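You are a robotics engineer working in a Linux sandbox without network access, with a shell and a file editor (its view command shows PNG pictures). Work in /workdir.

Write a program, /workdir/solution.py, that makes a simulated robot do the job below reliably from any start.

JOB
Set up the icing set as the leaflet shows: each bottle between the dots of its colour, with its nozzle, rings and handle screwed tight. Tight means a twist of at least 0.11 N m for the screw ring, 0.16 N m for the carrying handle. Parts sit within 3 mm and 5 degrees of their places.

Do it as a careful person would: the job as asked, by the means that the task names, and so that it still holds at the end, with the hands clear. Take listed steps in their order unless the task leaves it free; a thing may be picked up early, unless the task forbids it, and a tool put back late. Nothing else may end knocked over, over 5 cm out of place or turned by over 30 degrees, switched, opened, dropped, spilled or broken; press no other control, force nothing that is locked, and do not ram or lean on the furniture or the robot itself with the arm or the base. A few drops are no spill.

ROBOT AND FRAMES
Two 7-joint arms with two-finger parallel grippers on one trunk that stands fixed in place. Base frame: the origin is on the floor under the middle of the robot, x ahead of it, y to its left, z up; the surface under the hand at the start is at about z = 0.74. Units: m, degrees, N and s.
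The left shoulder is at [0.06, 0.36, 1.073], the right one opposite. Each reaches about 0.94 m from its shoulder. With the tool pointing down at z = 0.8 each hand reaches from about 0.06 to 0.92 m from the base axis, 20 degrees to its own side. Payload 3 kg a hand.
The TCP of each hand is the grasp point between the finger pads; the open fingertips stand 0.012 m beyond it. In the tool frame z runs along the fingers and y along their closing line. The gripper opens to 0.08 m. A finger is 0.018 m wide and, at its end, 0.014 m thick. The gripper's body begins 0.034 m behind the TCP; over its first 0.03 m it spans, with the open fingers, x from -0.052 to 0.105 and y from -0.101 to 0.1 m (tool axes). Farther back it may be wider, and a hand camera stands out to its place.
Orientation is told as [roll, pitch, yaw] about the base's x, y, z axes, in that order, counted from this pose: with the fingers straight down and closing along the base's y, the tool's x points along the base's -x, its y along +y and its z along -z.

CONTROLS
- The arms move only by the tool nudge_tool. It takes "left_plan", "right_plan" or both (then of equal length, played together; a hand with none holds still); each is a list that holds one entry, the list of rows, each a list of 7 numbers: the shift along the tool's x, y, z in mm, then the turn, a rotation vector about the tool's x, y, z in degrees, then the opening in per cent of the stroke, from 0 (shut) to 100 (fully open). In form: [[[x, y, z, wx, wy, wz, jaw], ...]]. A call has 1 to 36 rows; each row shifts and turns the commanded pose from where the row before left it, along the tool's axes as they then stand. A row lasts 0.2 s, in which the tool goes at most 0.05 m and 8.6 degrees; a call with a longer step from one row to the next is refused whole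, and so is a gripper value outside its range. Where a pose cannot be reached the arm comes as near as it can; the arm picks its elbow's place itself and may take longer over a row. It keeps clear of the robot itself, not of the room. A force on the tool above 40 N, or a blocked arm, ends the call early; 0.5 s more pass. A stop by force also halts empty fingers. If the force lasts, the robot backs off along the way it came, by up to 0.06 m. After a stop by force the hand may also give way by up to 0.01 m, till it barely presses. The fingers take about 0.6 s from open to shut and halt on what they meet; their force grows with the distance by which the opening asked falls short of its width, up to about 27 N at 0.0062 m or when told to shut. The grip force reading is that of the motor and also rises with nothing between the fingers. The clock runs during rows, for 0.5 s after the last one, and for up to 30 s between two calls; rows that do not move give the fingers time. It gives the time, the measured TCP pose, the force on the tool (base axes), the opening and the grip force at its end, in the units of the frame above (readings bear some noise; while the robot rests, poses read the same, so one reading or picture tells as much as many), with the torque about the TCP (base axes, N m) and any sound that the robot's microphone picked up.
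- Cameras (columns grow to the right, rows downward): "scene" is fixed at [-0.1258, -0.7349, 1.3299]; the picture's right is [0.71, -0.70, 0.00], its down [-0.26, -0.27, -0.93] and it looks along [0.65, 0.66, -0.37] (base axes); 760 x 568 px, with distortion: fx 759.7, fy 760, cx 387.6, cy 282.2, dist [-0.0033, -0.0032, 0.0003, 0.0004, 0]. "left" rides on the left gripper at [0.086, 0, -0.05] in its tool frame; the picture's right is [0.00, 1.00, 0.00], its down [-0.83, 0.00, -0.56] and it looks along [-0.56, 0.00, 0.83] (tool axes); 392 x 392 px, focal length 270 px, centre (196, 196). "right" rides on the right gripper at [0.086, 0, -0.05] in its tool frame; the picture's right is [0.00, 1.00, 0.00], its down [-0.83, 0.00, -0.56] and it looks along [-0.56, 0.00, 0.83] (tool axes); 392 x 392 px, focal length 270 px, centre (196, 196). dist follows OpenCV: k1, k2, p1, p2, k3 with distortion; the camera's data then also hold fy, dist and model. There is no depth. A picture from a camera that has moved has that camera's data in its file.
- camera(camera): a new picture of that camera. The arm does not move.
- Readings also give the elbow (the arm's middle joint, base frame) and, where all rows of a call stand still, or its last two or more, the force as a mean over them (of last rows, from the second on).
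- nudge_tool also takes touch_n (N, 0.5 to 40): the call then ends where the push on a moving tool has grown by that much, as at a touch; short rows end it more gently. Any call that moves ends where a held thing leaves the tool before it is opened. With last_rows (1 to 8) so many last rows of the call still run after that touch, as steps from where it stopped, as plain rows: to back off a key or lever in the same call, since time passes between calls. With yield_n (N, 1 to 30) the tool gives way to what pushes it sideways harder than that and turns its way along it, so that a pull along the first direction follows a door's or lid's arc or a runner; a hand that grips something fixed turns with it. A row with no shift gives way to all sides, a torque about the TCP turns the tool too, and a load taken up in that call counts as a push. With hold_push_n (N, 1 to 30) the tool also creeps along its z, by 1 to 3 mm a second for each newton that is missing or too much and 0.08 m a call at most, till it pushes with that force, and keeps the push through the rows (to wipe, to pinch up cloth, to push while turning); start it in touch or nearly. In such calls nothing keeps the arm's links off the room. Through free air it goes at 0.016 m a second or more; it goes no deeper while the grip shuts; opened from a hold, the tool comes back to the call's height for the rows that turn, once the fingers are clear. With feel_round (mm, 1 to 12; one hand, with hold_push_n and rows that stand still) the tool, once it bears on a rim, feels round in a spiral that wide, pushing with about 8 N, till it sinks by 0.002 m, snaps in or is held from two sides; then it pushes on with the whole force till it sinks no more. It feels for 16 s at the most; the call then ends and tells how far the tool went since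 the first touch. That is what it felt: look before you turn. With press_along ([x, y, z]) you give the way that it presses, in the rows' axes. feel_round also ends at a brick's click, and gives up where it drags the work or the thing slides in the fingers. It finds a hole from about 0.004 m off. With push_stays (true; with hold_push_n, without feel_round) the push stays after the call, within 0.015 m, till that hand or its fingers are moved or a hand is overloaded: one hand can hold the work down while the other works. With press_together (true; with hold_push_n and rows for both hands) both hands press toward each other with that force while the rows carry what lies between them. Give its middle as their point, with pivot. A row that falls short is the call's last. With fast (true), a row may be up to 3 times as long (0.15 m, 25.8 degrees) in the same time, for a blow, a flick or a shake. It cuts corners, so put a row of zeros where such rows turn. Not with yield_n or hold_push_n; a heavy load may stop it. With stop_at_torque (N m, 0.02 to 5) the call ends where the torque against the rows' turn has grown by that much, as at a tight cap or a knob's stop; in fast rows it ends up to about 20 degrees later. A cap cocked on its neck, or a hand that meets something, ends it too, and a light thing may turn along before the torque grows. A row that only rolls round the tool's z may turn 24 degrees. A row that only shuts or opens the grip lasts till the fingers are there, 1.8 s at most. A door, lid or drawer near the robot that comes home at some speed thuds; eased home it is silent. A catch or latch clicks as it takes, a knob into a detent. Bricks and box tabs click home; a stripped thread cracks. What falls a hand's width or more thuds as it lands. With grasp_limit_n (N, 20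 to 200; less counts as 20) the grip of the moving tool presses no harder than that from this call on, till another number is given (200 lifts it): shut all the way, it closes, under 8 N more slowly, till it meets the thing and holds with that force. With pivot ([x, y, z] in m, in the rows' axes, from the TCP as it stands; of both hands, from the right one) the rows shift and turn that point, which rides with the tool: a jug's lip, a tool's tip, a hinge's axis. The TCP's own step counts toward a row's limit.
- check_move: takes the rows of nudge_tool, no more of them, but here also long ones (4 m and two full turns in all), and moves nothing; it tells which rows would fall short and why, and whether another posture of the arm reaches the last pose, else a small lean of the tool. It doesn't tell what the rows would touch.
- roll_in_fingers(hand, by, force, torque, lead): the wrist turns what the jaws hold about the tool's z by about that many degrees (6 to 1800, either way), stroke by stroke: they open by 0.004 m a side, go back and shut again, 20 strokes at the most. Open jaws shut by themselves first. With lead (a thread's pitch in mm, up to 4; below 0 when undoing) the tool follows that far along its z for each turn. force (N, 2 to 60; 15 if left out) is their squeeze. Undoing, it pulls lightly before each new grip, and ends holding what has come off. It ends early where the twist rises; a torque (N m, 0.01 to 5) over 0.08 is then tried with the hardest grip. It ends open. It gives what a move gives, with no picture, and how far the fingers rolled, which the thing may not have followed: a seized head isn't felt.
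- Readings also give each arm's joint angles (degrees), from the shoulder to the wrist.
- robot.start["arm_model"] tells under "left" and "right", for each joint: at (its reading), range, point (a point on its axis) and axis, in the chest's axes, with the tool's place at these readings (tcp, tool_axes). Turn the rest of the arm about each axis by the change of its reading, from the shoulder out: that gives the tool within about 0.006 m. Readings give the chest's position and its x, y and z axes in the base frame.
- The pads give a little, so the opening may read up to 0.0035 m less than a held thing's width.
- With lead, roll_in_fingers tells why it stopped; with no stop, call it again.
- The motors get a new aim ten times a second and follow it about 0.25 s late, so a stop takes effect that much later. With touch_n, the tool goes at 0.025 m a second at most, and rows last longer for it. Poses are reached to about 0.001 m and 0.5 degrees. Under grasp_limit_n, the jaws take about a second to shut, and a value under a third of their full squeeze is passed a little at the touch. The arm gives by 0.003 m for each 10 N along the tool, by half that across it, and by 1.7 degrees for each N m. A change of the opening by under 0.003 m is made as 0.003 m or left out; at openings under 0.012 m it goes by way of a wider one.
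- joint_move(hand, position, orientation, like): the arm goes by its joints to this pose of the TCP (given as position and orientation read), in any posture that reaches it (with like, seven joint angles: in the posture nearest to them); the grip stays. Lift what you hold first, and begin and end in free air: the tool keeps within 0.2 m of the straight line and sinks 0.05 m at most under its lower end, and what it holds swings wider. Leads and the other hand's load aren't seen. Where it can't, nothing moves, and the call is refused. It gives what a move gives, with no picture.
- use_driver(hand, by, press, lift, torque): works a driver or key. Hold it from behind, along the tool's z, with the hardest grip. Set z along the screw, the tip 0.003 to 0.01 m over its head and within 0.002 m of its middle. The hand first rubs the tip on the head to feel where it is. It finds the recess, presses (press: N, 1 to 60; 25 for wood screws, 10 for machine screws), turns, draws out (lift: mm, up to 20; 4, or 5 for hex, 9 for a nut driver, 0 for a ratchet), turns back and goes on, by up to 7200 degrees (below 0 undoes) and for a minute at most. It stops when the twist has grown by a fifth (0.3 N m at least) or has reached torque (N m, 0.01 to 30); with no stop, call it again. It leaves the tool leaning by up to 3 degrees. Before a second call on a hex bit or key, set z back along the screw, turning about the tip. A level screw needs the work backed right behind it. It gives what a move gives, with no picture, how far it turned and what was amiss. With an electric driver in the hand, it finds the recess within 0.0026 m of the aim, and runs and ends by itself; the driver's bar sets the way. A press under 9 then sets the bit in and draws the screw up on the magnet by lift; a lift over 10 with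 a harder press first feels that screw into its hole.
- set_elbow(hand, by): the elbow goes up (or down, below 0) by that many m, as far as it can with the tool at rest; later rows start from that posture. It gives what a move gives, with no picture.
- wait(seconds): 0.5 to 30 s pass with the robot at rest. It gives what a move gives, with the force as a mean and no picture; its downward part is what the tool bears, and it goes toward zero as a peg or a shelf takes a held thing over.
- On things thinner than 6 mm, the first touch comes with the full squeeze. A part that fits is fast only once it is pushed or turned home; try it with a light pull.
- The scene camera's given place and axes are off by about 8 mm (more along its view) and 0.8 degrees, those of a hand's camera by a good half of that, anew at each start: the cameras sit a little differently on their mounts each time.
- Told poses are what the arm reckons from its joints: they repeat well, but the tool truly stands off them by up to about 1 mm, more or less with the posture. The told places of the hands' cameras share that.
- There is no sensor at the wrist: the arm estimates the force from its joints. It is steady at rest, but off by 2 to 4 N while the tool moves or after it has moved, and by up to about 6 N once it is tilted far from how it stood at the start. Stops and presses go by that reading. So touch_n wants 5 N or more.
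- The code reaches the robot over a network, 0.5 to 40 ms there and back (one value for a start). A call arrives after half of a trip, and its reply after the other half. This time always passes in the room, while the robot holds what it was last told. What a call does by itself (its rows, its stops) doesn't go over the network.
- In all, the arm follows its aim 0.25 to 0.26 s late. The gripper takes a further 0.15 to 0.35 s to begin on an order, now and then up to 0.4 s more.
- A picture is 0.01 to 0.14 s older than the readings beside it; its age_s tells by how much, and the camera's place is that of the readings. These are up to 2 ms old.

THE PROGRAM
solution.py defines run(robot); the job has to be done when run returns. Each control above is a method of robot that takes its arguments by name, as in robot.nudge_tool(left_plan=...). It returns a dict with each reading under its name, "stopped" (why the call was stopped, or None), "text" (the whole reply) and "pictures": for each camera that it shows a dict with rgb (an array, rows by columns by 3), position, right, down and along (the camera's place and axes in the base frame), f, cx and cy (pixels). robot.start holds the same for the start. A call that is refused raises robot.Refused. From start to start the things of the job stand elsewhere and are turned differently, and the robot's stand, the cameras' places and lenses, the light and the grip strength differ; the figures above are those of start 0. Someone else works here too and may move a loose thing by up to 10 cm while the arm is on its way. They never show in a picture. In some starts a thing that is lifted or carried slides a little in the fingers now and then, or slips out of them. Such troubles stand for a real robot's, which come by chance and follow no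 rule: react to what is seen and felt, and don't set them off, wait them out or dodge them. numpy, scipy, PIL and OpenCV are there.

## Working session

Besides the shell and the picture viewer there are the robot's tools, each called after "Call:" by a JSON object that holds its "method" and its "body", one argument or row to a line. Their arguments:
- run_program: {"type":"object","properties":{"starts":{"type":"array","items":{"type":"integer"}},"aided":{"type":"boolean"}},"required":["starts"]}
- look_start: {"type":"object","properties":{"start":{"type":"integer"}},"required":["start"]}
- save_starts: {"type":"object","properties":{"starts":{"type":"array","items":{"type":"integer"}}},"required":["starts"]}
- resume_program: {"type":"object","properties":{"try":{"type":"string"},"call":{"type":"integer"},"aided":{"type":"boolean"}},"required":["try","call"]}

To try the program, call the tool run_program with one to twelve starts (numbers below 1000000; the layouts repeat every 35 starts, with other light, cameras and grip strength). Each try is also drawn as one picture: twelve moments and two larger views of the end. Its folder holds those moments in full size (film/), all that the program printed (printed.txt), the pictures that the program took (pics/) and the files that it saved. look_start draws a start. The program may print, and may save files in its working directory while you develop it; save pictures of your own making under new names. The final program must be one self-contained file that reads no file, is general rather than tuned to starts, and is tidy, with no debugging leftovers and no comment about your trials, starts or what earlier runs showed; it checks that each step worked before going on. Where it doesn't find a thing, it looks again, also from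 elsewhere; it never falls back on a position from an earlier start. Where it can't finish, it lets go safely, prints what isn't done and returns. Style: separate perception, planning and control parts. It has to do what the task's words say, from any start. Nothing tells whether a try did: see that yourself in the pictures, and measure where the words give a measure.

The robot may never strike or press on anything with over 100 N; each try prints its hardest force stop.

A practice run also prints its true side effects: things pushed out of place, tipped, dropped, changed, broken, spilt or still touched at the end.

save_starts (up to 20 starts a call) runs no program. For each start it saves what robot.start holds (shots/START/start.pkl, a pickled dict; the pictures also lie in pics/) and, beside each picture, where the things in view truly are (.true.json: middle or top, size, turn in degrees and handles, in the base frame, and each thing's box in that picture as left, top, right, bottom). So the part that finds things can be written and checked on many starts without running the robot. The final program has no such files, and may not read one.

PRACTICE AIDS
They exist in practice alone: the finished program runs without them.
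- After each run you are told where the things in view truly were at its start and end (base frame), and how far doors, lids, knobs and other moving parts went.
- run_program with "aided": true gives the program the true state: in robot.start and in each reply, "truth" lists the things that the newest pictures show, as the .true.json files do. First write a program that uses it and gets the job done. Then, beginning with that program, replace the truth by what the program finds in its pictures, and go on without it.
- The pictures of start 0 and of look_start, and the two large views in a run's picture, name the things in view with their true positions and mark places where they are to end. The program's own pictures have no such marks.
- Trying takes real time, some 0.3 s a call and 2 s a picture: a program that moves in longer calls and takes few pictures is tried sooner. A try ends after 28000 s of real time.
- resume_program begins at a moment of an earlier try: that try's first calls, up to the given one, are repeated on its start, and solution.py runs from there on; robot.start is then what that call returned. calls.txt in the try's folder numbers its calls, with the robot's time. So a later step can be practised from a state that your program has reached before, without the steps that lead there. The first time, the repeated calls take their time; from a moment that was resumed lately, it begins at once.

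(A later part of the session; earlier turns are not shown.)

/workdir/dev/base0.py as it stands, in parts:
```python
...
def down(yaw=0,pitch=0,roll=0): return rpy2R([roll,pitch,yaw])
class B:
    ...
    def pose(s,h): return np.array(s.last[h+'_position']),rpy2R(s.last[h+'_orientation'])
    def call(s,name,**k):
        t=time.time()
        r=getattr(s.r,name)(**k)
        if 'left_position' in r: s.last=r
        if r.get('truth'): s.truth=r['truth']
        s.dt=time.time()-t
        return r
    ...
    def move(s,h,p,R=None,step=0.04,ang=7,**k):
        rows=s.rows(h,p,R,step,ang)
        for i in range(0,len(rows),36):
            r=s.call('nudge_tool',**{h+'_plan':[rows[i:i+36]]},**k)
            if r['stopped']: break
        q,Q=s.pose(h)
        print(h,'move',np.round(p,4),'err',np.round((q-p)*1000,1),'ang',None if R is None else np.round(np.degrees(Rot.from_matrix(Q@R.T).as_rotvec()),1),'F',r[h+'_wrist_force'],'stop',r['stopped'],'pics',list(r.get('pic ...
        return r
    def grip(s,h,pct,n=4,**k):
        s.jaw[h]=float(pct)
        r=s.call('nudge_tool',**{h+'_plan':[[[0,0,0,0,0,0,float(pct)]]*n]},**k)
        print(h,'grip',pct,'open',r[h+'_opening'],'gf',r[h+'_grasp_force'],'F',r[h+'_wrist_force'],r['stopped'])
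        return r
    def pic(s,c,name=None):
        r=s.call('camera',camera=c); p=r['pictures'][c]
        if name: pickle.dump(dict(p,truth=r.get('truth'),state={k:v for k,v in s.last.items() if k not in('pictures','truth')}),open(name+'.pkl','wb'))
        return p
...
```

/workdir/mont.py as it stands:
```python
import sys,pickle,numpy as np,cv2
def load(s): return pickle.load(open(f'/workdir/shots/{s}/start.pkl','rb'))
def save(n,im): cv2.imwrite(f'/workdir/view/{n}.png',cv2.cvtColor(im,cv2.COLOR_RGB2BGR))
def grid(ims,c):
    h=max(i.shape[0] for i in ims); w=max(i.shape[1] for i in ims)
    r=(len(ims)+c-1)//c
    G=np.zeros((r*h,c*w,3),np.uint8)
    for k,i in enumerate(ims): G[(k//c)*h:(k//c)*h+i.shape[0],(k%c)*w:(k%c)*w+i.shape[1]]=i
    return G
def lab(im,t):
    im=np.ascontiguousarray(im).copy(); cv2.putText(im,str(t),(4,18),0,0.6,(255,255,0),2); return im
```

View /workdir/view/a.png

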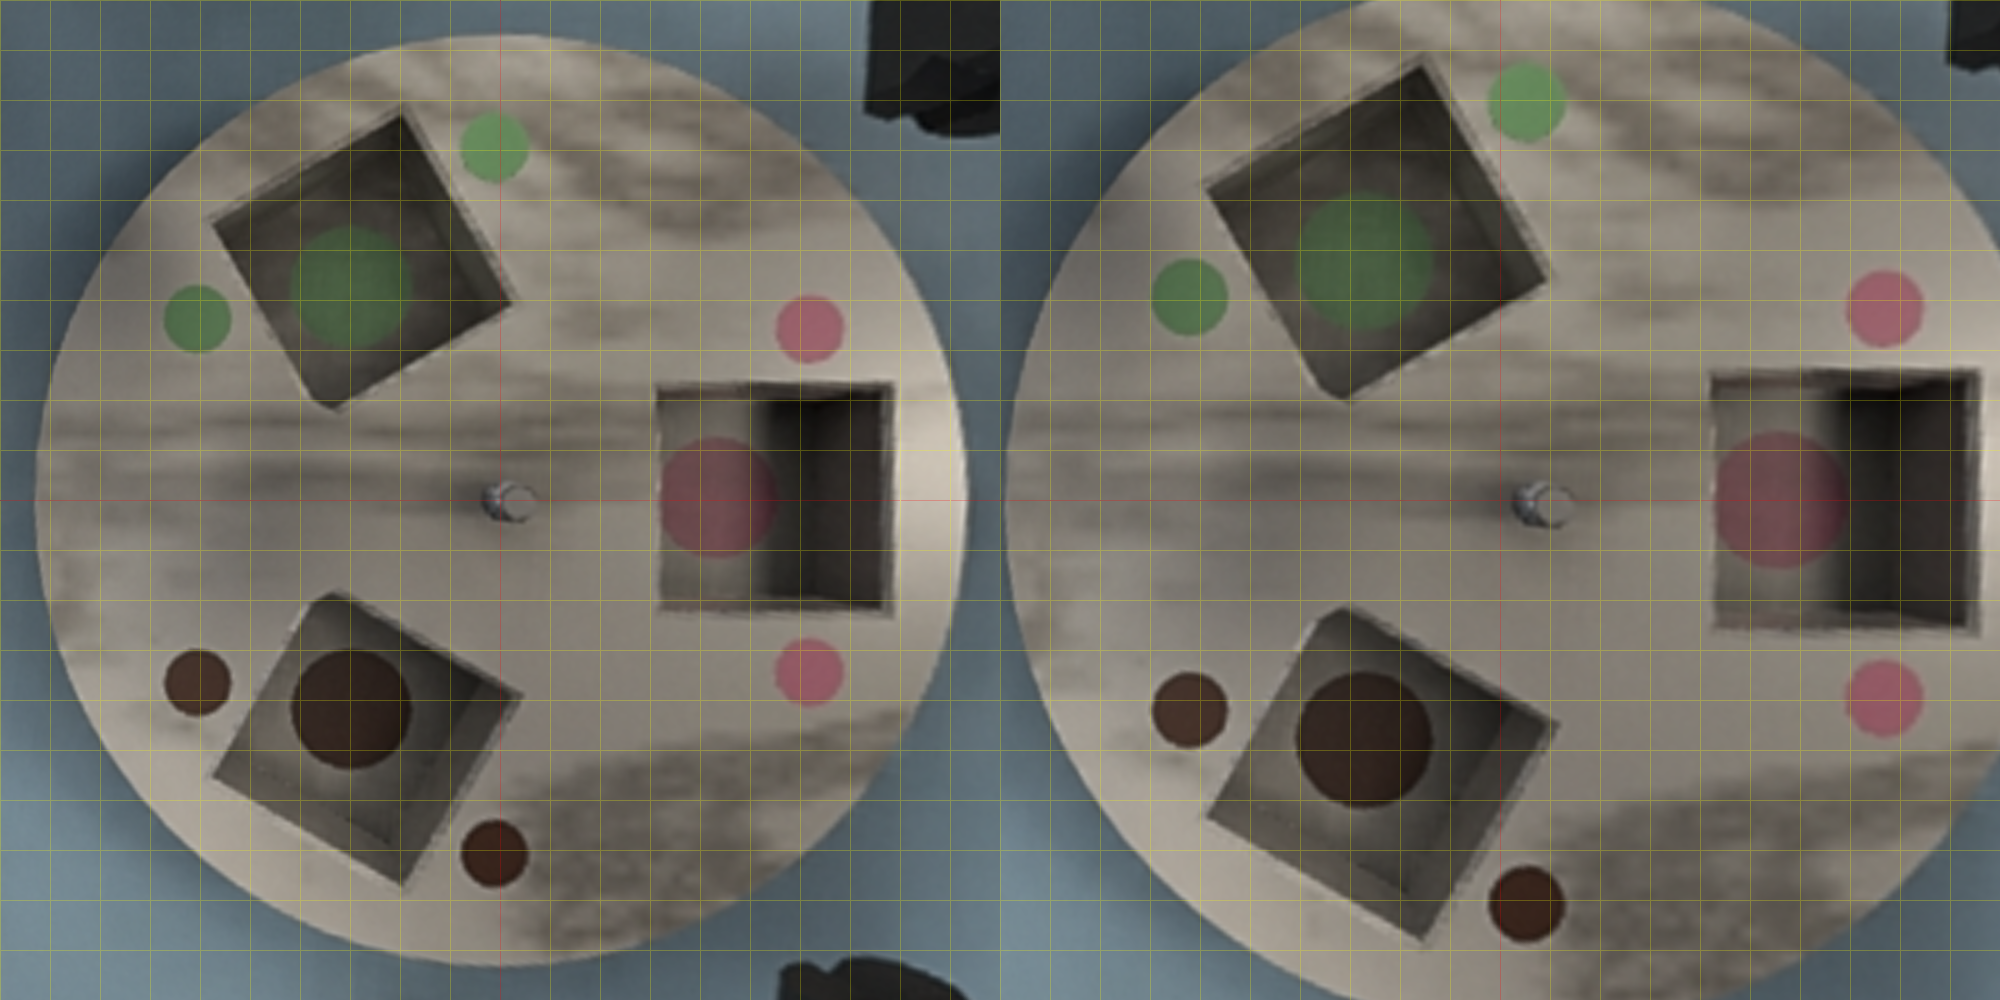

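View /workdir/view/b.png

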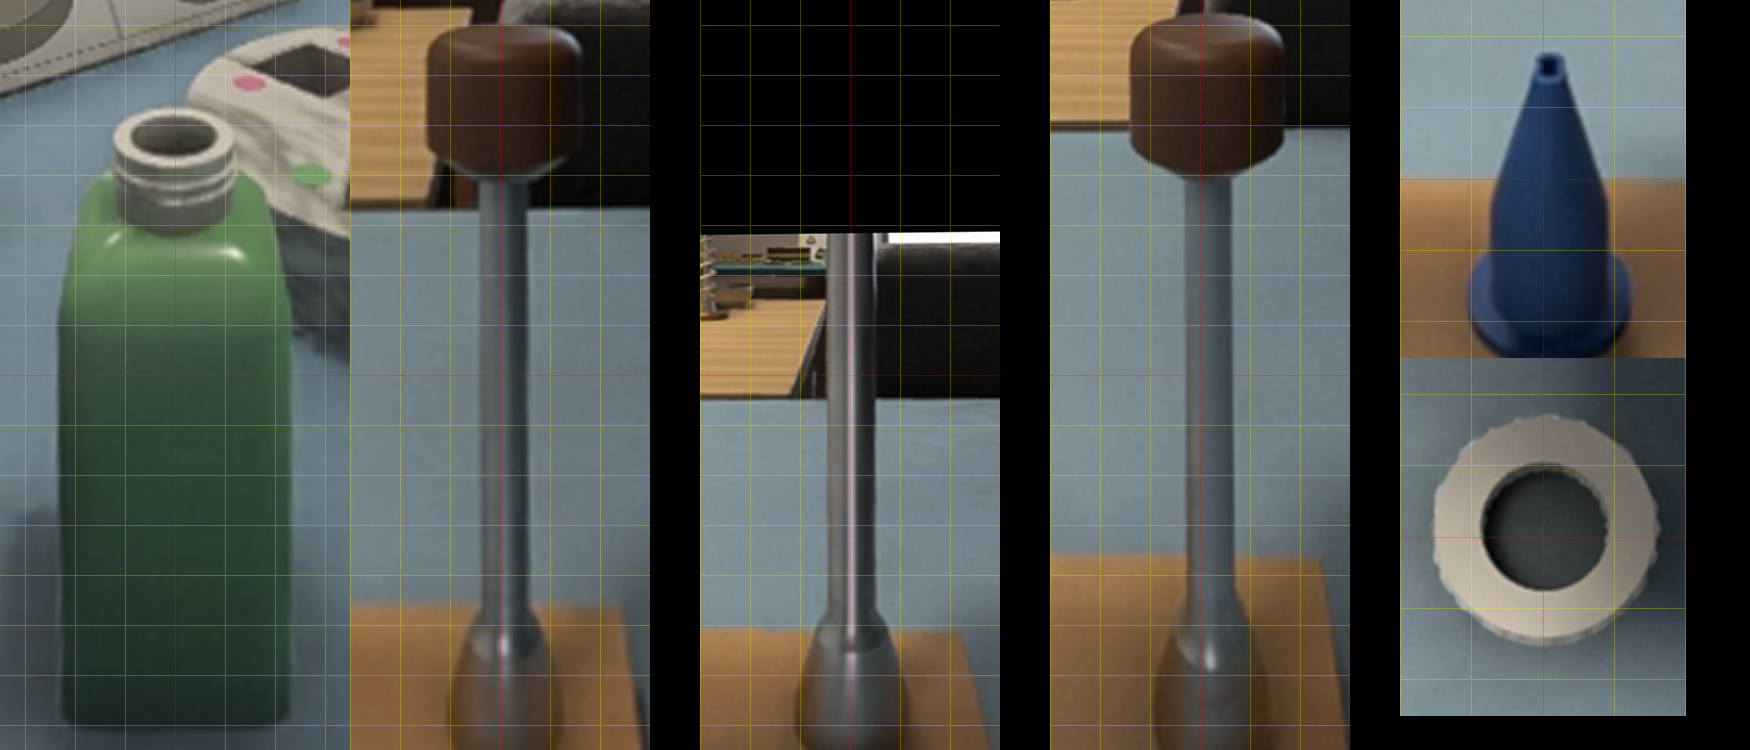

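```bash
cd /workdir; cat >> dev/base0.py <<'EOF'
    def fine(s,h,p,R,n=2):
        s.move(h,p,R)
        for i in range(n):
            if np.linalg.norm(s.pose(h)[0]-p)<.0004: break
            s.move(h,p,R)
    def push(s,h,d,step=2,**k):
        n=int(np.ceil(abs(d)/step))
        r=s.call('nudge_tool',**{h+'_plan':[[[0,0,d/n,0,0,0,s.jaw[h]]]*n]},**k); s.show(h,r); return r
    def show(s,h,r):
        print('   ',r['time'],r[h+'_position'],r[h+'_orientation'],'F',r[h+'_wrist_force'],'T',r[h+'_ft_torque'],'op',r[h+'_opening'],'gf',r[h+'_grasp_force'],'stop',r['stopped'],{k:v for k,v in r.items() if not k.startswith(('left_','right_','chest','left joints','right joints')) and k not in('text','time','truth','pictures','stopped')})
    def tell(s,*ns):
        for t in s.truth:
            if any(n in t['name'] for n in ns): print('    TRUE',t['name'],t['centre'],t['yaw'],t['tilt'],t['foot_top_z'])
EOF
cat dev/base0.py > solution.py; cat >> solution.py <<'EOF'
def run(robot):
    b=B(robot); h='left'
    TT=b.truth
    T={t['name']:np.array(t['centre']) for t in b.truth}
    C=np.array([.5669,.2149]); A=5.77
    P=lambda a,z: np.array([*(C+.055*np.array([np.cos(np.radians(a)),np.sin(np.radians(a))])),z])
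    b.jaw[h]=75.
    g=T['green icing bottle']
    b.move(h,[*g[:2],.88],down(-35))
    for i in range(3):
        b.show(h,b.call('wait',seconds=.5))
    for d in (.5,.5,-.5,-.5,1,-1,2,-2):
        b.show(h,b.call('nudge_tool',left_plan=[[[d,0,0,0,0,0,75.]]]))
    b.fine(h,np.array([*g[:2],.81]),down(-35)); b.pic(h,'b_pre')
    b.grip(h,0); b.pic(h,'b_held')
    b.move(h,[*g[:2],.93],down(-35)); b.pic(h,'b_up'); b.tell('green')
    b.move(h,P(A+120,.93),down(A+30))
    b.fine(h,P(A+120,.86),down(A+30)); b.pic(h,'b_over'); b.tell('green')
    b.push(h,50,touch_n=6); b.pic(h,'b_in'); b.tell('green')
    b.grip(h,75)
    b.move(h,P(A+120,.93),down(A+30)); b.pic(h,'b_done'); b.tell('green','caddy')
    n=T['blue leaf nozzle']; b.jaw[h]=45.
    b.move(h,[n[0]-.05,n[1]+.05,.95],down(-90))
    b.move(h,[*n[:2],.95],down(-90))
    b.move(h,[*n[:2],.83],down(-90)); b.pic(h,'n_pre0')
    b.fine(h,np.array([*n[:2],.771]),down(-90)); b.pic(h,'n_pre')
    b.grip(h,0); b.pic(h,'n_held')
    b.move(h,[*n[:2],.80],down(-90),step=.01)
    b.move(h,[*n[:2],.95],down(-90)); b.pic(h,'n_up'); b.tell('blue')
    b.move(h,P(A+120,.95),down(30))
    b.fine(h,P(A+120,.885),down(30)); b.pic(h,'n_over'); b.tell('blue')
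    b.push(h,26,touch_n=6); b.pic(h,'n_in'); b.tell('blue')
    b.grip(h,45)
    b.move(h,P(A+120,.93),down(30)); b.pic(h,'n_done'); b.tell('green','blue')
    n=[np.array(t['centre']) for t in TT if 'ring' in t['name']][1]; b.jaw[h]=60.
    b.move(h,[*n[:2],.93],down(-30))
    b.fine(h,np.array([*n[:2],.757]),down(-30)); b.pic(h,'r_pre')
    b.grip(h,0); b.pic(h,'r_held')
    b.move(h,[*n[:2],.93],down(-30)); b.pic(h,'r_up')
    b.move(h,P(A+120,.93),down(30))
    b.fine(h,P(A+120,.905),down(30)); b.pic(h,'r_over'); b.tell('ring')
    b.push(h,60,touch_n=6); b.pic(h,'r_in'); b.tell('ring','blue')
    r=b.call('roll_in_fingers',hand=h,by=720,force=15,torque=.13,lead=3); b.show(h,r); print(r['text'])
    b.pic(h,'r_done'); b.tell('ring','blue','green','caddy')
EOF
```

```text
(no output)
```

Call:
{"method": "run_program", "body": {
  "starts": [1],
  "aided": true
}}

```text
start 1: the program ran to its end; ended at 100 s after 71 calls; force stops 0; side effects: none; picture: runs/006_start1/film.png
truly, at the start (base frame, m): marble caddy middle [0.567, 0.215, 0.764], turned 95.0 degrees; chocolate icing bottle middle [0.51, 0.466, 0.789], turned -53.0 degrees; silver star nozzle middle [0.676, -0.076, 0.767], turned -91.0 degrees; pink icing bottle middle [0.672, 0.405, 0.789], turned -69.0 degrees; gold round nozzle middle [0.678, 0.034, 0.767], turned -91.0 degrees; green icing bottle middle [0.501, 0.382, 0.789], turned -125.0 degrees; blue leaf nozzle middle [0.677, -0.021, 0.767], turned -91.0 degrees; screw ring middle [0.569, 0.071, 0.747], turned -71.0 degrees; screw ring middle [0.475, -0.018, 0.747], turned -88.0 degrees; screw ring middle [0.596, -0.037, 0.747], turned -70.0 degrees; carrying handle middle [0.675, -0.134, 0.824], turned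 -91.0 degrees; nozzle rack middle [0.676, -0.051, 0.753], turned -91.0 degrees; icing set leaflet middle [0.843, 0.301, 0.873], turned -83.0 degrees
truly, at the end (base frame, m): marble caddy middle [0.567, 0.215, 0.764], turned 95.0 degrees; chocolate icing bottle middle [0.51, 0.466, 0.789], turned -53.0 degrees; silver star nozzle middle [0.676, -0.076, 0.767], turned -91.0 degrees; pink icing bottle middle [0.672, 0.405, 0.789], turned -69.0 degrees; gold round nozzle middle [0.678, 0.034, 0.767], turned -91.0 degrees; green icing bottle middle [0.503, 0.388, 0.789], turned -137.0 degrees; blue leaf nozzle middle [0.535, 0.261, 0.77], turned 36.0 degrees; screw ring middle [0.569, 0.071, 0.747], turned -71.0 degrees; screw ring middle [0.535, 0.261, 0.757], turned 61.0 degrees; screw ring middle [0.596, -0.037, 0.747], turned -70.0 degrees; carrying handle middle [0.675, -0.134, 0.824], turned -91.0 degrees; icing set leaflet middle [0.843, 0.301, 0.873], turned -83.0 degrees; nozzle rack middle [0.676, -0.051, 0.753], turned -91.0 degrees
.8 dt1.7
left move [0.5348 0.2595 0.93  ] err [ 1.6 -0.6 -0.1] ang [-0.1  0.  -0.3] F [-0.4, -0.7, 1.3] stop None pics [] t 67.2 dt2.3
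left move [0.5348 0.2595 0.905 ] err [-0.9 -0.5 -0.3] ang [-0.2 -0.1  0.1] F [0.9, 0.0, 1.1] stop None pics [] t 68.0 dt1.4
left move [0.5348 0.2595 0.905 ] err [0.2 0.7 0. ] ang [0.1 0.4 0.1] F [0.5, -0.3, 1.1] stop None pics [] t 68.7 dt0.7
left move [0.5348 0.2595 0.905 ] err [-0.3 -0.3 -0.2] ang [ 0.3 -0.3  0. ] F [0.3, 0.4, 0.0] stop None pics [] t 69.4 dt0.7
    TRUE screw ring [0.569, 0.071, 0.747] -71.0 0 [0.74, 0.754]
    TRUE screw ring [0.534, 0.259, 0.895] -28.0 0 [0.888, 0.903]
    TRUE screw ring [0.596, -0.037, 0.747] -70.0 0 [0.74, 0.754]
    76.0 [0.5352, 0.2588, 0.8453] [0.1, -0.4, 30.1] F [-0.7, -0.3, 0.7] T [0.14, 0.01, 0.09] op 0.0333 gf 26.9 stop None {}
    TRUE blue leaf nozzle [0.535, 0.26, 0.77] 29.0 0 [0.75, 0.791]
    TRUE screw ring [0.569, 0.071, 0.747] -71.0 0 [0.74, 0.754]
    TRUE screw ring [0.535, 0.259, 0.836] -28.0 0 [0.828, 0.843]
    TRUE screw ring [0.596, -0.037, 0.747] -70.0 0 [0.74, 0.754]
    99.8 [0.5352, 0.2586, 0.8398] [-0.1, 0.1, -60.3] F [0.3, -0.7, 0.4] T [-0.01, 0.04, -0.04] op 0.0 gf 20.8 stop the grip shut on nothing {'fingers rolled': 270.0, 'strokes': 2}
time: 99.8
left_position: [0.5352, 0.2586, 0.8398]
left_orientation: [-0.1, 0.1, -60.3]
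left_wrist_force: [0.3, -0.7, 0.4]
left_mean force: [0.36, -0.74, 0.34]
left_ft_torque: [-0.01, 0.04, -0.04]
left_opening: 0.0
left_grasp_force: 20.8
left_joint angles: [-4.8, 15.1, 15.6, 139.9, -9.2, 25.9, -41.6]
left_elbow: [0.2199, 0.351, 1.3569]
right_position: [0.584, -0.2508, 1.0778]
right_orientation: [0.0, 0.0, 0.0]
right_wrist_force: [-1.4, 0.5, 0.3]
right_mean force: [-1.38, 0.48, 0.29]
right_ft_torque: [-0.17, -0.11, 0.17]
right_opening: 0.0801
right_grasp_force: 0.1
right_joint angles: [6.9, -2.3, 4.7, 120.3, 0.2, 62.0, 11.6]
right_elbow: [0.1281, -0.3449, 1.3918]
chest position: [-0.0001, 0.0, 1.0729]
chest axes: [[1.0, 0.0, 0.0], [0.0, 1.0, 0.0], [0.0, 0.0, 1.0]]
fingers rolled: 270.0
strokes: 2
stopped: the grip shut on nothing
    TRUE marble caddy [0.567, 0.215, 0.764] 95.0 0 [0.74, 0.789]
    TRUE green icing bottle [0.503, 0.388, 0.789] -137.0 0 [0.74, 0.838]
    TRUE blue leaf nozzle [0.535, 0.261, 0.77] 36.0 0 [0.75, 0.791]
    TRUE screw ring [0.569, 0.071, 0.747] -71.0 0 [0.74, 0.754]
    TRUE screw ring [0.535, 0.261, 0.757] 61.0 0 [0.75, 0.764]
    TRUE screw ring [0.596, -0.037, 0.747] -70.0 0 [0.74, 0.754]
```

```bash
cd /workdir; cut -c1-190 runs/006_start1/printed.txt | head -56; python -c "
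from mont import *
L=lambda n,f: lab(cv2.resize(pickle.load(open(f'runs/006_start1/{n}.pkl','rb'))['rgb'][::-1,::-1],None,fx=f,fy=f,interpolation=cv2.INTER_CUBIC),n)
save('a',grid([L(n,.9) for n in ['b_pre','b_held','b_up','b_over','b_done','n_pre0','n_pre','n_held','n_up','n_over','r_pre','r_held','r_up','r_over','r_done']],5))
"
```

```text
left move [0.501 0.382 0.88 ] err [ 0.3  0.8 -0.4] ang [-0.1  0.1  0.1] F [0.7, -0.4, 0.4] stop None pics [] t 2.1 dt1.4
    3.2 [0.5011, 0.3825, 0.8799] [-0.1, 0.0, -34.9] F [0.4, -0.4, 0.2] T [-0.1, 0.0, -0.09] op 0.0601 gf 0.0 stop None {}
    4.2 [0.5011, 0.3825, 0.8799] [-0.1, 0.0, -34.9] F [0.5, -0.6, 0.3] T [-0.1, 0.0, -0.09] op 0.0601 gf 0.0 stop None {}
    5.3 [0.5011, 0.3825, 0.8799] [-0.1, 0.0, -34.9] F [0.3, -0.5, 0.2] T [-0.1, -0.01, -0.1] op 0.0601 gf 0.1 stop None {}
    6.0 [0.5011, 0.3825, 0.8799] [-0.1, 0.0, -34.9] F [0.4, -0.5, 0.2] T [-0.1, 0.0, -0.09] op 0.0601 gf 0.1 stop None {}
    6.7 [0.5, 0.3829, 0.8797] [-0.1, 0.0, -34.9] F [0.9, -0.8, 0.2] T [0.01, 0.13, -0.04] op 0.0601 gf 0.1 stop None {}
    7.5 [0.5011, 0.3826, 0.8799] [-0.1, 0.0, -34.9] F [-0.1, -0.4, 0.4] T [-0.04, 0.1, -0.04] op 0.0601 gf 0.0 stop None {}
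    8.2 [0.501, 0.3826, 0.8798] [-0.1, 0.0, -34.9] F [-0.2, -0.4, 0.3] T [-0.03, 0.09, -0.04] op 0.0601 gf 0.1 stop None {}
    8.9 [0.5001, 0.3829, 0.8797] [-0.1, 0.0, -34.9] F [0.4, -0.2, 0.2] T [-0.05, 0.21, -0.06] op 0.0601 gf 0.2 stop None {}
    9.7 [0.5009, 0.3825, 0.8798] [-0.1, 0.0, -34.9] F [-0.5, -0.1, 0.2] T [-0.1, -0.01, -0.02] op 0.0601 gf 0.0 stop None {}
    10.4 [0.4991, 0.3838, 0.8799] [-0.1, 0.0, -34.9] F [1.1, 0.0, -0.6] T [0.02, 0.21, 0.04] op 0.0601 gf 0.1 stop None {}
    11.2 [0.5009, 0.3823, 0.8799] [-0.1, 0.0, -34.9] F [-0.4, 0.6, -0.6] T [-0.15, 0.01, -0.02] op 0.0601 gf 0.0 stop None {}
left move [0.501 0.382 0.81 ] err [ 0.5  0.3 -0.3] ang [-0.   0.1  0.1] F [1.2, -0.8, 1.1] stop None pics [] t 12.1 dt0.6
left move [0.501 0.382 0.81 ] err [ 0.   0.  -0.4] ang [ 0.2 -0.2 -0.2] F [1.7, -0.2, 0.8] stop None pics [] t 12.8 dt0.5
left move [0.501 0.382 0.81 ] err [ 0.1 -0.2  1.1] ang [-0.2  0.1 -0.2] F [1.4, -0.3, 0.9] stop None pics [] t 13.7 dt0.7
left grip 0 open 0.0437 gf 26.9 F [1.2, -0.6, 0.9] None
left move [0.501 0.382 0.93 ] err [-0.8 -0.5 -0.5] ang [ 0.1 -0.3  0.4] F [1.2, 0.4, 1.6] stop stopped in row 3 (left hand): the held thing left the tool; the commanded pose is now the measu
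    TRUE green icing bottle [0.503, 0.388, 0.789] -137.0 0 [0.74, 0.838]
left move [0.5348 0.2595 0.93  ] err [-0.7 -0.1 -0.2] ang [0.4 0.  0.1] F [0.1, 0.3, -0.2] stop None pics [] t 19.6 dt1.5
left move [0.5348 0.2595 0.86  ] err [ 0.5 -0.5  0.4] ang [-0.4 -0.   0. ] F [-1.0, -0.2, 0.2] stop None pics [] t 20.5 dt0.6
left move [0.5348 0.2595 0.86  ] err [ 0.5 -0.4  0.3] ang [-0.4 -0.  -0.1] F [-0.6, -0.1, -0.1] stop None pics [] t 21.3 dt1.1
left move [0.5348 0.2595 0.86  ] err [ 0.   0.2 -0.8] ang [0.3 0.1 0. ] F [0.6, -0.6, 0.0] stop None pics [] t 22.0 dt0.5
    TRUE green icing bottle [0.503, 0.388, 0.789] -137.0 0 [0.74, 0.838]
    27.6 [0.5343, 0.26, 0.8093] [0.3, -0.1, 35.7] F [0.0, 0.0, 1.1] T [-0.19, -0.05, -0.01] op 0.0 gf 20.9 stop None {}
    TRUE green icing bottle [0.503, 0.388, 0.789] -137.0 0 [0.74, 0.838]
left grip 75 open 0.0595 gf 0.1 F [-0.2, 0.2, 1.2] None
left move [0.5348 0.2595 0.93  ] err [-0.5  0.2 -0.1] ang [ 0.3  0.1 -0.1] F [0.5, -0.9, 0.2] stop None pics [] t 30.7 dt0.8
    TRUE marble caddy [0.567, 0.215, 0.764] 95.0 0 [0.74, 0.789]
    TRUE green icing bottle [0.503, 0.388, 0.789] -137.0 0 [0.74, 0.838]
left move [0.627 0.029 0.95 ] err [ 0.4 -0.5  1.7] ang [-0.3 -0.1 -0.1] F [-0.1, -0.9, -0.3] stop None pics [] t 34.9 dt2.3
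left move [ 0.677 -0.021  0.95 ] err [ 0.2  0.9 -0.1] ang [ 0.1 -0.1  0.1] F [2.0, 0.1, 1.9] stop None pics [] t 35.8 dt1.3
left move [ 0.677 -0.021  0.83 ] err [ 0.3 -1.1  1.3] ang [ 0.  -0.3  0.1] F [0.5, -0.3, 1.0] stop None pics [] t 36.9 dt0.7
left move [ 0.677 -0.021  0.771] err [-0.3  0.5 -0.4] ang [-0.2  0.2  0.1] F [-1.7, -1.1, 0.8] stop None pics [] t 37.9 dt0.6
left move [ 0.677 -0.021  0.771] err [-0.4  0.3 -1.1] ang [-0.2  0.3  0.1] F [-1.3, -0.9, 0.8] stop None pics [] t 38.6 dt0.6
left move [ 0.677 -0.021  0.771] err [0.3 0.2 0.5] ang [0.3 0.1 0.1] F [1.9, -0.5, 0.9] stop None pics [] t 39.4 dt0.6
left grip 0 open 0.0164 gf 27.1 F [1.6, -0.6, 1.0] None
left move [ 0.677 -0.021  0.8  ] err [0.  0.1 0.1] ang [ 0.  -0.4  0.1] F [0.9, -1.1, -0.2] stop None pics [] t 42.5 dt1.2
left move [ 0.677 -0.021  0.95 ] err [ 0.1  0.4 -0.3] ang [-0.   0.2  0.1] F [0.6, 0.7, 2.5] stop None pics [] t 43.8 dt1.2
    TRUE blue leaf nozzle [0.677, -0.021, 0.945] -91.0 0 [0.925, 0.966]
left move [0.5348 0.2595 0.95  ] err [ 0.  -0.3 -0.2] ang [ 0.1  0.2 -0. ] F [2.1, 1.1, -0.1] stop None pics [] t 48.0 dt3.4
left move [0.5348 0.2595 0.885 ] err [ 0.5 -0.5  0.2] ang [-0.1 -0.2 -0.1] F [-1.0, -1.2, 1.1] stop None pics [] t 48.9 dt1.5
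left move [0.5348 0.2595 0.885 ] err [-0.5 -0.   0.1] ang [-0.1 -0.2 -0.1] F [-1.3, -0.5, 1.0] stop None pics [] t 49.7 dt0.6
left move [0.5348 0.2595 0.885 ] err [ 0.1  0.8 -0.2] ang [0.1 0.2 0.4] F [-0.8, -0.9, 0.8] stop None pics [] t 50.4 dt0.7
    TRUE blue leaf nozzle [0.535, 0.26, 0.881] 29.0 0 [0.86, 0.901]
    53.6 [0.5351, 0.2598, 0.8585] [0.2, 0.1, 30.4] F [-0.3, 0.1, 2.4] T [0.01, 0.02, -0.04] op 0.0164 gf 27.4 stop None {}
    TRUE blue leaf nozzle [0.535, 0.26, 0.855] 29.0 0 [0.834, 0.875]
left grip 45 open 0.0364 gf 0.0 F [-0.2, 0.1, 2.4] None
left move [0.5348 0.2595 0.93  ] err [-0.3  0.4 -0.1] ang [ 0.2  0.1 -0.1] F [0.3, -1.1, -0.9] stop None pics [] t 56.1 dt0.8
    TRUE green icing bottle [0.503, 0.388, 0.789] -137.0 0 [0.74, 0.838]
    TRUE blue leaf nozzle [0.535, 0.26, 0.77] 29.0 0 [0.75, 0.791]
left move [ 0.475 -0.018  0.93 ] err [-0.5 -0.9  1. ] ang [-0.1 -0.2 -0.1] F [1.8, 0.8, -1.3] stop None pics [] t 58.5 dt1.5
left move [ 0.475 -0.018  0.757] err [-0.2  0.4 -0.7] ang [0.  0.  0.1] F [0.6, -1.2, -1.1] stop None pics [] t 60.0 dt1.0
left move [ 0.475 -0.018  0.757] err [-0.2  0.5  0.6] ang [-0.  -0.1  0.1] F [0.4, -1.4, -1.8] stop None pics [] t 60.8 dt1.2
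left move [ 0.475 -0.018  0.757] err [ 0.2 -0.5 -0.5] ang [ 0.   0.  -0.2] F [1.0, -1.4, -1.0] stop None pics [] t 61.5 dt0.5
left grip 0 open 0.0333 gf 27.1 F [0.6, -1.2, -0.9] None
left move [ 0.475 -0.018  0.93 ] err [-0.1  0.2  0.2] ang [0.  0.1 0. ] F [-0.2, -2.2, -1.7] stop None pics [] t 64.8 dt1.7
```

View /workdir/view/a.png

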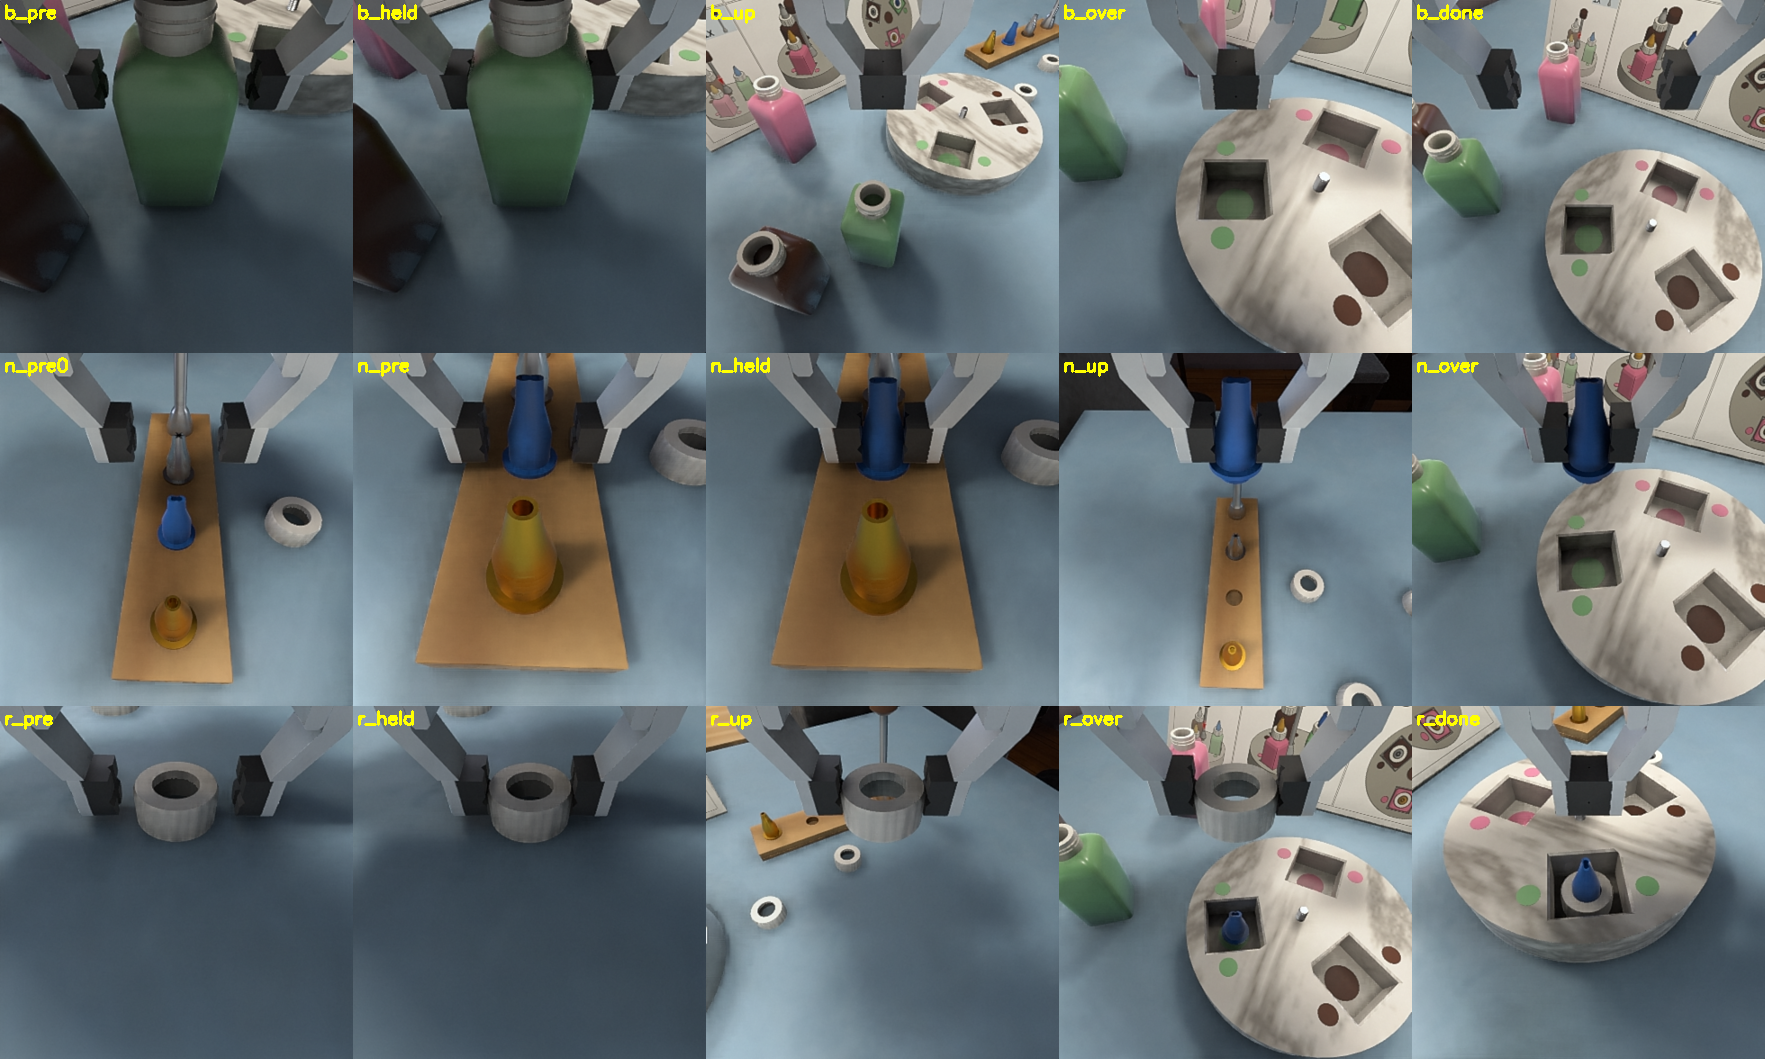

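```bash
cd /workdir; cat > dev/base1.py <<'EOF'
import numpy as np, cv2, time, pickle
from scipy.spatial.transform import Rotation as Rot
R0=np.diag([-1.,1,-1])
_f=None
def print(*a):
    global _f
    if _f is None: _f=open('log.txt','w')
    _f.write(' '.join(str(x) for x in a)+'\n'); _f.flush()
def rpy2R(o): return Rot.from_euler('xyz',o,degrees=True).as_matrix()@R0
def down(yaw=0,pitch=0,roll=0): return rpy2R([roll,pitch,yaw])
class B:
    def __init__(s,robot):
        s.r=robot; s.last=robot.start; s.jaw={h:robot.start[h+'_opening']/0.08*100 for h in('left','right')}
        for h in s.jaw: s.jaw[h]=0. if robot.start[h+'_grasp_force']>5 else min(100.,s.jaw[h])
        s.truth=robot.start.get('truth'); s.aim={h:s.pose(h) for h in s.jaw}
    def pose(s,h): return np.array(s.last[h+'_position']),rpy2R(s.last[h+'_orientation'])
    def call(s,name,**k):
        r=getattr(s.r,name)(**k)
        if 'left_position' in r: s.last=r
        if r.get('truth'): s.truth=r['truth']
        if 'hand' in k: s.aim[k['hand']]=s.pose(k['hand'])
        return r
    def move(s,h,p1,R1=None,step=0.035,ang=7,quiet=True,**k):
        p,R=s.aim[h]; p1=np.array(p1,float)
        if R1 is None: R1=R
        w=Rot.from_matrix(R.T@R1).as_rotvec()
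        m=max(np.linalg.norm(p1-p)/step,np.degrees(np.linalg.norm(w))/ang,.01)
        n=int(np.ceil(m+1.0)) if m>.3 else 1
        d=np.minimum(np.minimum(np.arange(n)+.5,n-np.arange(n)-.5)/1.2,1); 
        while d.sum()<m and n>1:
            n+=1; d=np.minimum(np.minimum(np.arange(n)+.5,n-np.arange(n)-.5)/1.2,1)
        d/=d.sum(); t=np.r_[0,np.cumsum(d)]
        rows=[[float(x) for x in[*((R@Rot.from_rotvec(w*t[i]).as_matrix()).T@(p1-p)*d[i]*1000),*np.degrees(w*d[i]),s.jaw[h]]] for i in range(n)]
        for i in range(0,len(rows),36):
            r=s.call('nudge_tool',**{h+'_plan':[rows[i:i+36]]},**k)
            if r['stopped']: break
        q,Q=s.pose(h); e=(q-p1)*1000; ea=np.degrees(Rot.from_matrix(Q@R1.T).as_rotvec())
        s.aim[h]=(p1+.3*(q-p1),Rot.from_rotvec(np.radians(ea)*.3).as_matrix()@R1) if not r['stopped'] and np.abs(e).max()<3 else (q,Q)
        if not quiet or r['stopped'] or np.abs(e).max()>1.2: print(h,'move',np.round(p1,4),'err',np.round(e,1),'ang',np.round(ea,1),'F',r[h+'_wrist_force'],'stop',r['stopped'],'t',r['time'])
        return r
    def grip(s,h,pct,n=1,**k):
        s.jaw[h]=float(pct)
        r=s.call('nudge_tool',**{h+'_plan':[[[0,0,0,0,0,0,float(pct)]]*n]},**k)
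        print(h,'grip',pct,'open',r[h+'_opening'],'gf',r[h+'_grasp_force'],'F',r[h+'_wrist_force'],r['stopped'],r['time'])
        return r
    def pic(s,c,name=None):
        r=s.call('camera',camera=c); p=r['pictures'][c]
        if name: pickle.dump(dict(p,truth=r.get('truth'),state={k:v for k,v in s.last.items() if k not in('pictures','truth')}),open(name+'.pkl','wb'))
        return p
    def look(s,h,target,dist,yaw=0,elev=56):
        R=Rot.from_euler('z',yaw,degrees=True).as_matrix()@Rot.from_euler('y',elev-56,degrees=True).as_matrix()@R0
        al=R@np.array([-.5618,0,.8272]); cam=np.array(target)-al*dist
        return cam-R@np.array([.086,0,-.05]),R
    def fine(s,h,p,R,**k): s.move(h,p,R,quiet=False,**k)
    def push(s,h,d,step=2,**k):
        n=int(np.ceil(abs(d)/step))
        r=s.call('nudge_tool',**{h+'_plan':[[[0,0,d/n,0,0,0,s.jaw[h]]]*n]},**k); s.show(h,r); s.aim[h]=s.pose(h); return r
    def show(s,h,r):
        print('   ',r['time'],r[h+'_position'],r[h+'_orientation'],'F',r[h+'_wrist_force'],'T',r[h+'_ft_torque'],'op',r[h+'_opening'],'gf',r[h+'_grasp_force'],'stop',r['stopped'],{k:v for k,v in r.items() if not k.startswith(('left_','right_','chest','left joints','right joints')) and k not in('text','time','truth','pictures','stopped')})
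    def tell(s,*ns,zmin=0):
        for t in s.truth:
            if any(n in t['name'] for n in ns) and t['centre'][2]>zmin: print('    TRUE',t['name'],t['centre'],t['yaw'],t['tilt'],t['foot_top_z'])
EOF
cat dev/base1.py > solution.py; cat >> solution.py <<'EOF'
def run(robot):
    b=B(robot); h='left'
    TT=b.truth
    T={t['name']:np.array(t['centre']) for t in b.truth}
    C=np.array([.5669,.2149]); A=5.77
    P=lambda a,z: np.array([*(C+.055*np.array([np.cos(np.radians(a)),np.sin(np.radians(a))])),z])
    for name,a,y0,y1 in(('green',120,-35,30),('pink',0,21,0),('choc',240,-53,-30)):
      for tries in range(2):
        b.jaw[h]=75.
        t=[t for t in b.truth if name in t['name']][0]; g=t['centre']; y=y0+((t['yaw']-y0+45)%90-45)
        b.move(h,[*g[:2],.90],down(y))
        b.fine(h,np.array([*g[:2],.809]),down(y))
        b.grip(h,0)
        r=b.move(h,[*g[:2],.83],down(y),step=.01)
        r=b.move(h,[*g[:2],.93],down(y),step=.025); b.show(h,b.call('wait',seconds=1)); b.pic(h,'b_up'+name); b.tell(name)
        if b.last[h+'_opening']>.03: break
      b.move(h,P(A+a,.93),down(A+y1))
      b.fine(h,P(A+a,.855),down(A+y1)); b.pic(h,'b_over'+name); b.tell(name)
      b.push(h,45,touch_n=6); b.pic(h,'b_in'+name); b.tell(name)
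      b.grip(h,75)
      b.move(h,P(A+a,.93),down(A+y1)); b.pic(h,'b_done'+name); b.tell(name,'caddy')
    n=T['blue leaf nozzle']; b.jaw[h]=45.
    b.move(h,[n[0]-.05,n[1]+.05,.95],down(-90))
    b.move(h,[*n[:2],.95],down(-90))
    b.fine(h,np.array([*n[:2],.771]),down(-90))
    b.grip(h,0)
    b.move(h,[*n[:2],.80],down(-90),step=.01)
    b.move(h,[*n[:2],.95],down(-90)); b.pic(h,'n_up'); b.tell('blue')
    b.move(h,P(A+120,.95),down(30))
    b.fine(h,P(A+120,.885),down(30)); b.pic(h,'n_over'); b.tell('blue')
    b.push(h,26,touch_n=6); b.pic(h,'n_in'); b.tell('blue')
    b.grip(h,45)
    b.move(h,P(A+120,.93),down(30)); b.pic(h,'n_done'); b.tell('green','blue')
    n=[np.array(t['centre']) for t in TT if 'ring' in t['name']][1]; b.jaw[h]=60.
    b.move(h,[*n[:2],.93],down(-30))
    b.fine(h,np.array([*n[:2],.757]),down(-30))
    b.grip(h,0)
    b.move(h,[*n[:2],.93],down(-30)); b.pic(h,'r_up')
    b.move(h,P(A+120,.93),down(30))
    b.fine(h,P(A+120,.905),down(30)); b.pic(h,'r_over'); b.tell('ring',zmin=.8)
    b.push(h,60,touch_n=6); b.pic(h,'r_in'); b.tell('ring','blue',zmin=.8)
    r=b.call('roll_in_fingers',hand=h,by=720,force=15,torque=.13,lead=3); b.show(h,r)
    b.pic(h,'r_done'); b.tell('ring','blue','green','caddy',zmin=.76)
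EOF
```

```text
(no output)
```

Call:
{"method": "run_program", "body": {
  "starts": [1],
  "aided": true
}}

```text
start 1: the program ran to its end; ended at 144 s after 72 calls; force stops 0; side effects: none; picture: runs/007_start1/film.png
truly, at the start (base frame, m): marble caddy middle [0.567, 0.215, 0.764], turned 95.0 degrees; chocolate icing bottle middle [0.51, 0.466, 0.789], turned -53.0 degrees; silver star nozzle middle [0.676, -0.076, 0.767], turned -91.0 degrees; pink icing bottle middle [0.672, 0.405, 0.789], turned -69.0 degrees; gold round nozzle middle [0.678, 0.034, 0.767], turned -91.0 degrees; green icing bottle middle [0.501, 0.382, 0.789], turned -125.0 degrees; blue leaf nozzle middle [0.677, -0.021, 0.767], turned -91.0 degrees; screw ring middle [0.569, 0.071, 0.747], turned -71.0 degrees; screw ring middle [0.475, -0.018, 0.747], turned -88.0 degrees; screw ring middle [0.596, -0.037, 0.747], turned -70.0 degrees; carrying handle middle [0.675, -0.134, 0.824], turned -91.0 degrees; nozzle rack middle [0.676, -0.051, 0.753], turned -91.0 degrees; icing set leaflet middle [0.843, 0.301, 0.873], turned -83.0 degrees
truly, at the end (base frame, m): marble caddy middle [0.567, 0.215, 0.764], turned 95.0 degrees; chocolate icing bottle middle [0.544, 0.164, 0.799], turned -24.0 degrees; silver star nozzle middle [0.676, -0.076, 0.767], turned -91.0 degrees; pink icing bottle middle [0.622, 0.22, 0.799], turned -84.0 degrees; gold round nozzle middle [0.678, 0.034, 0.767], turned -91.0 degrees; green icing bottle middle [0.534, 0.261, 0.799], turned -57.0 degrees; blue leaf nozzle middle [0.534, 0.261, 0.861], turned 24.0 degrees; screw ring middle [0.569, 0.071, 0.747], turned -71.0 degrees; screw ring middle [0.534, 0.261,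 0.848], turned -29.0 degrees; screw ring middle [0.596, -0.037, 0.747], turned -70.0 degrees; carrying handle middle [0.675, -0.134, 0.824], turned -91.0 degrees; icing set leaflet middle [0.843, 0.301, 0.873], turned -83.0 degrees; nozzle rack middle [0.676, -0.051, 0.753], turned -91.0 degrees
```

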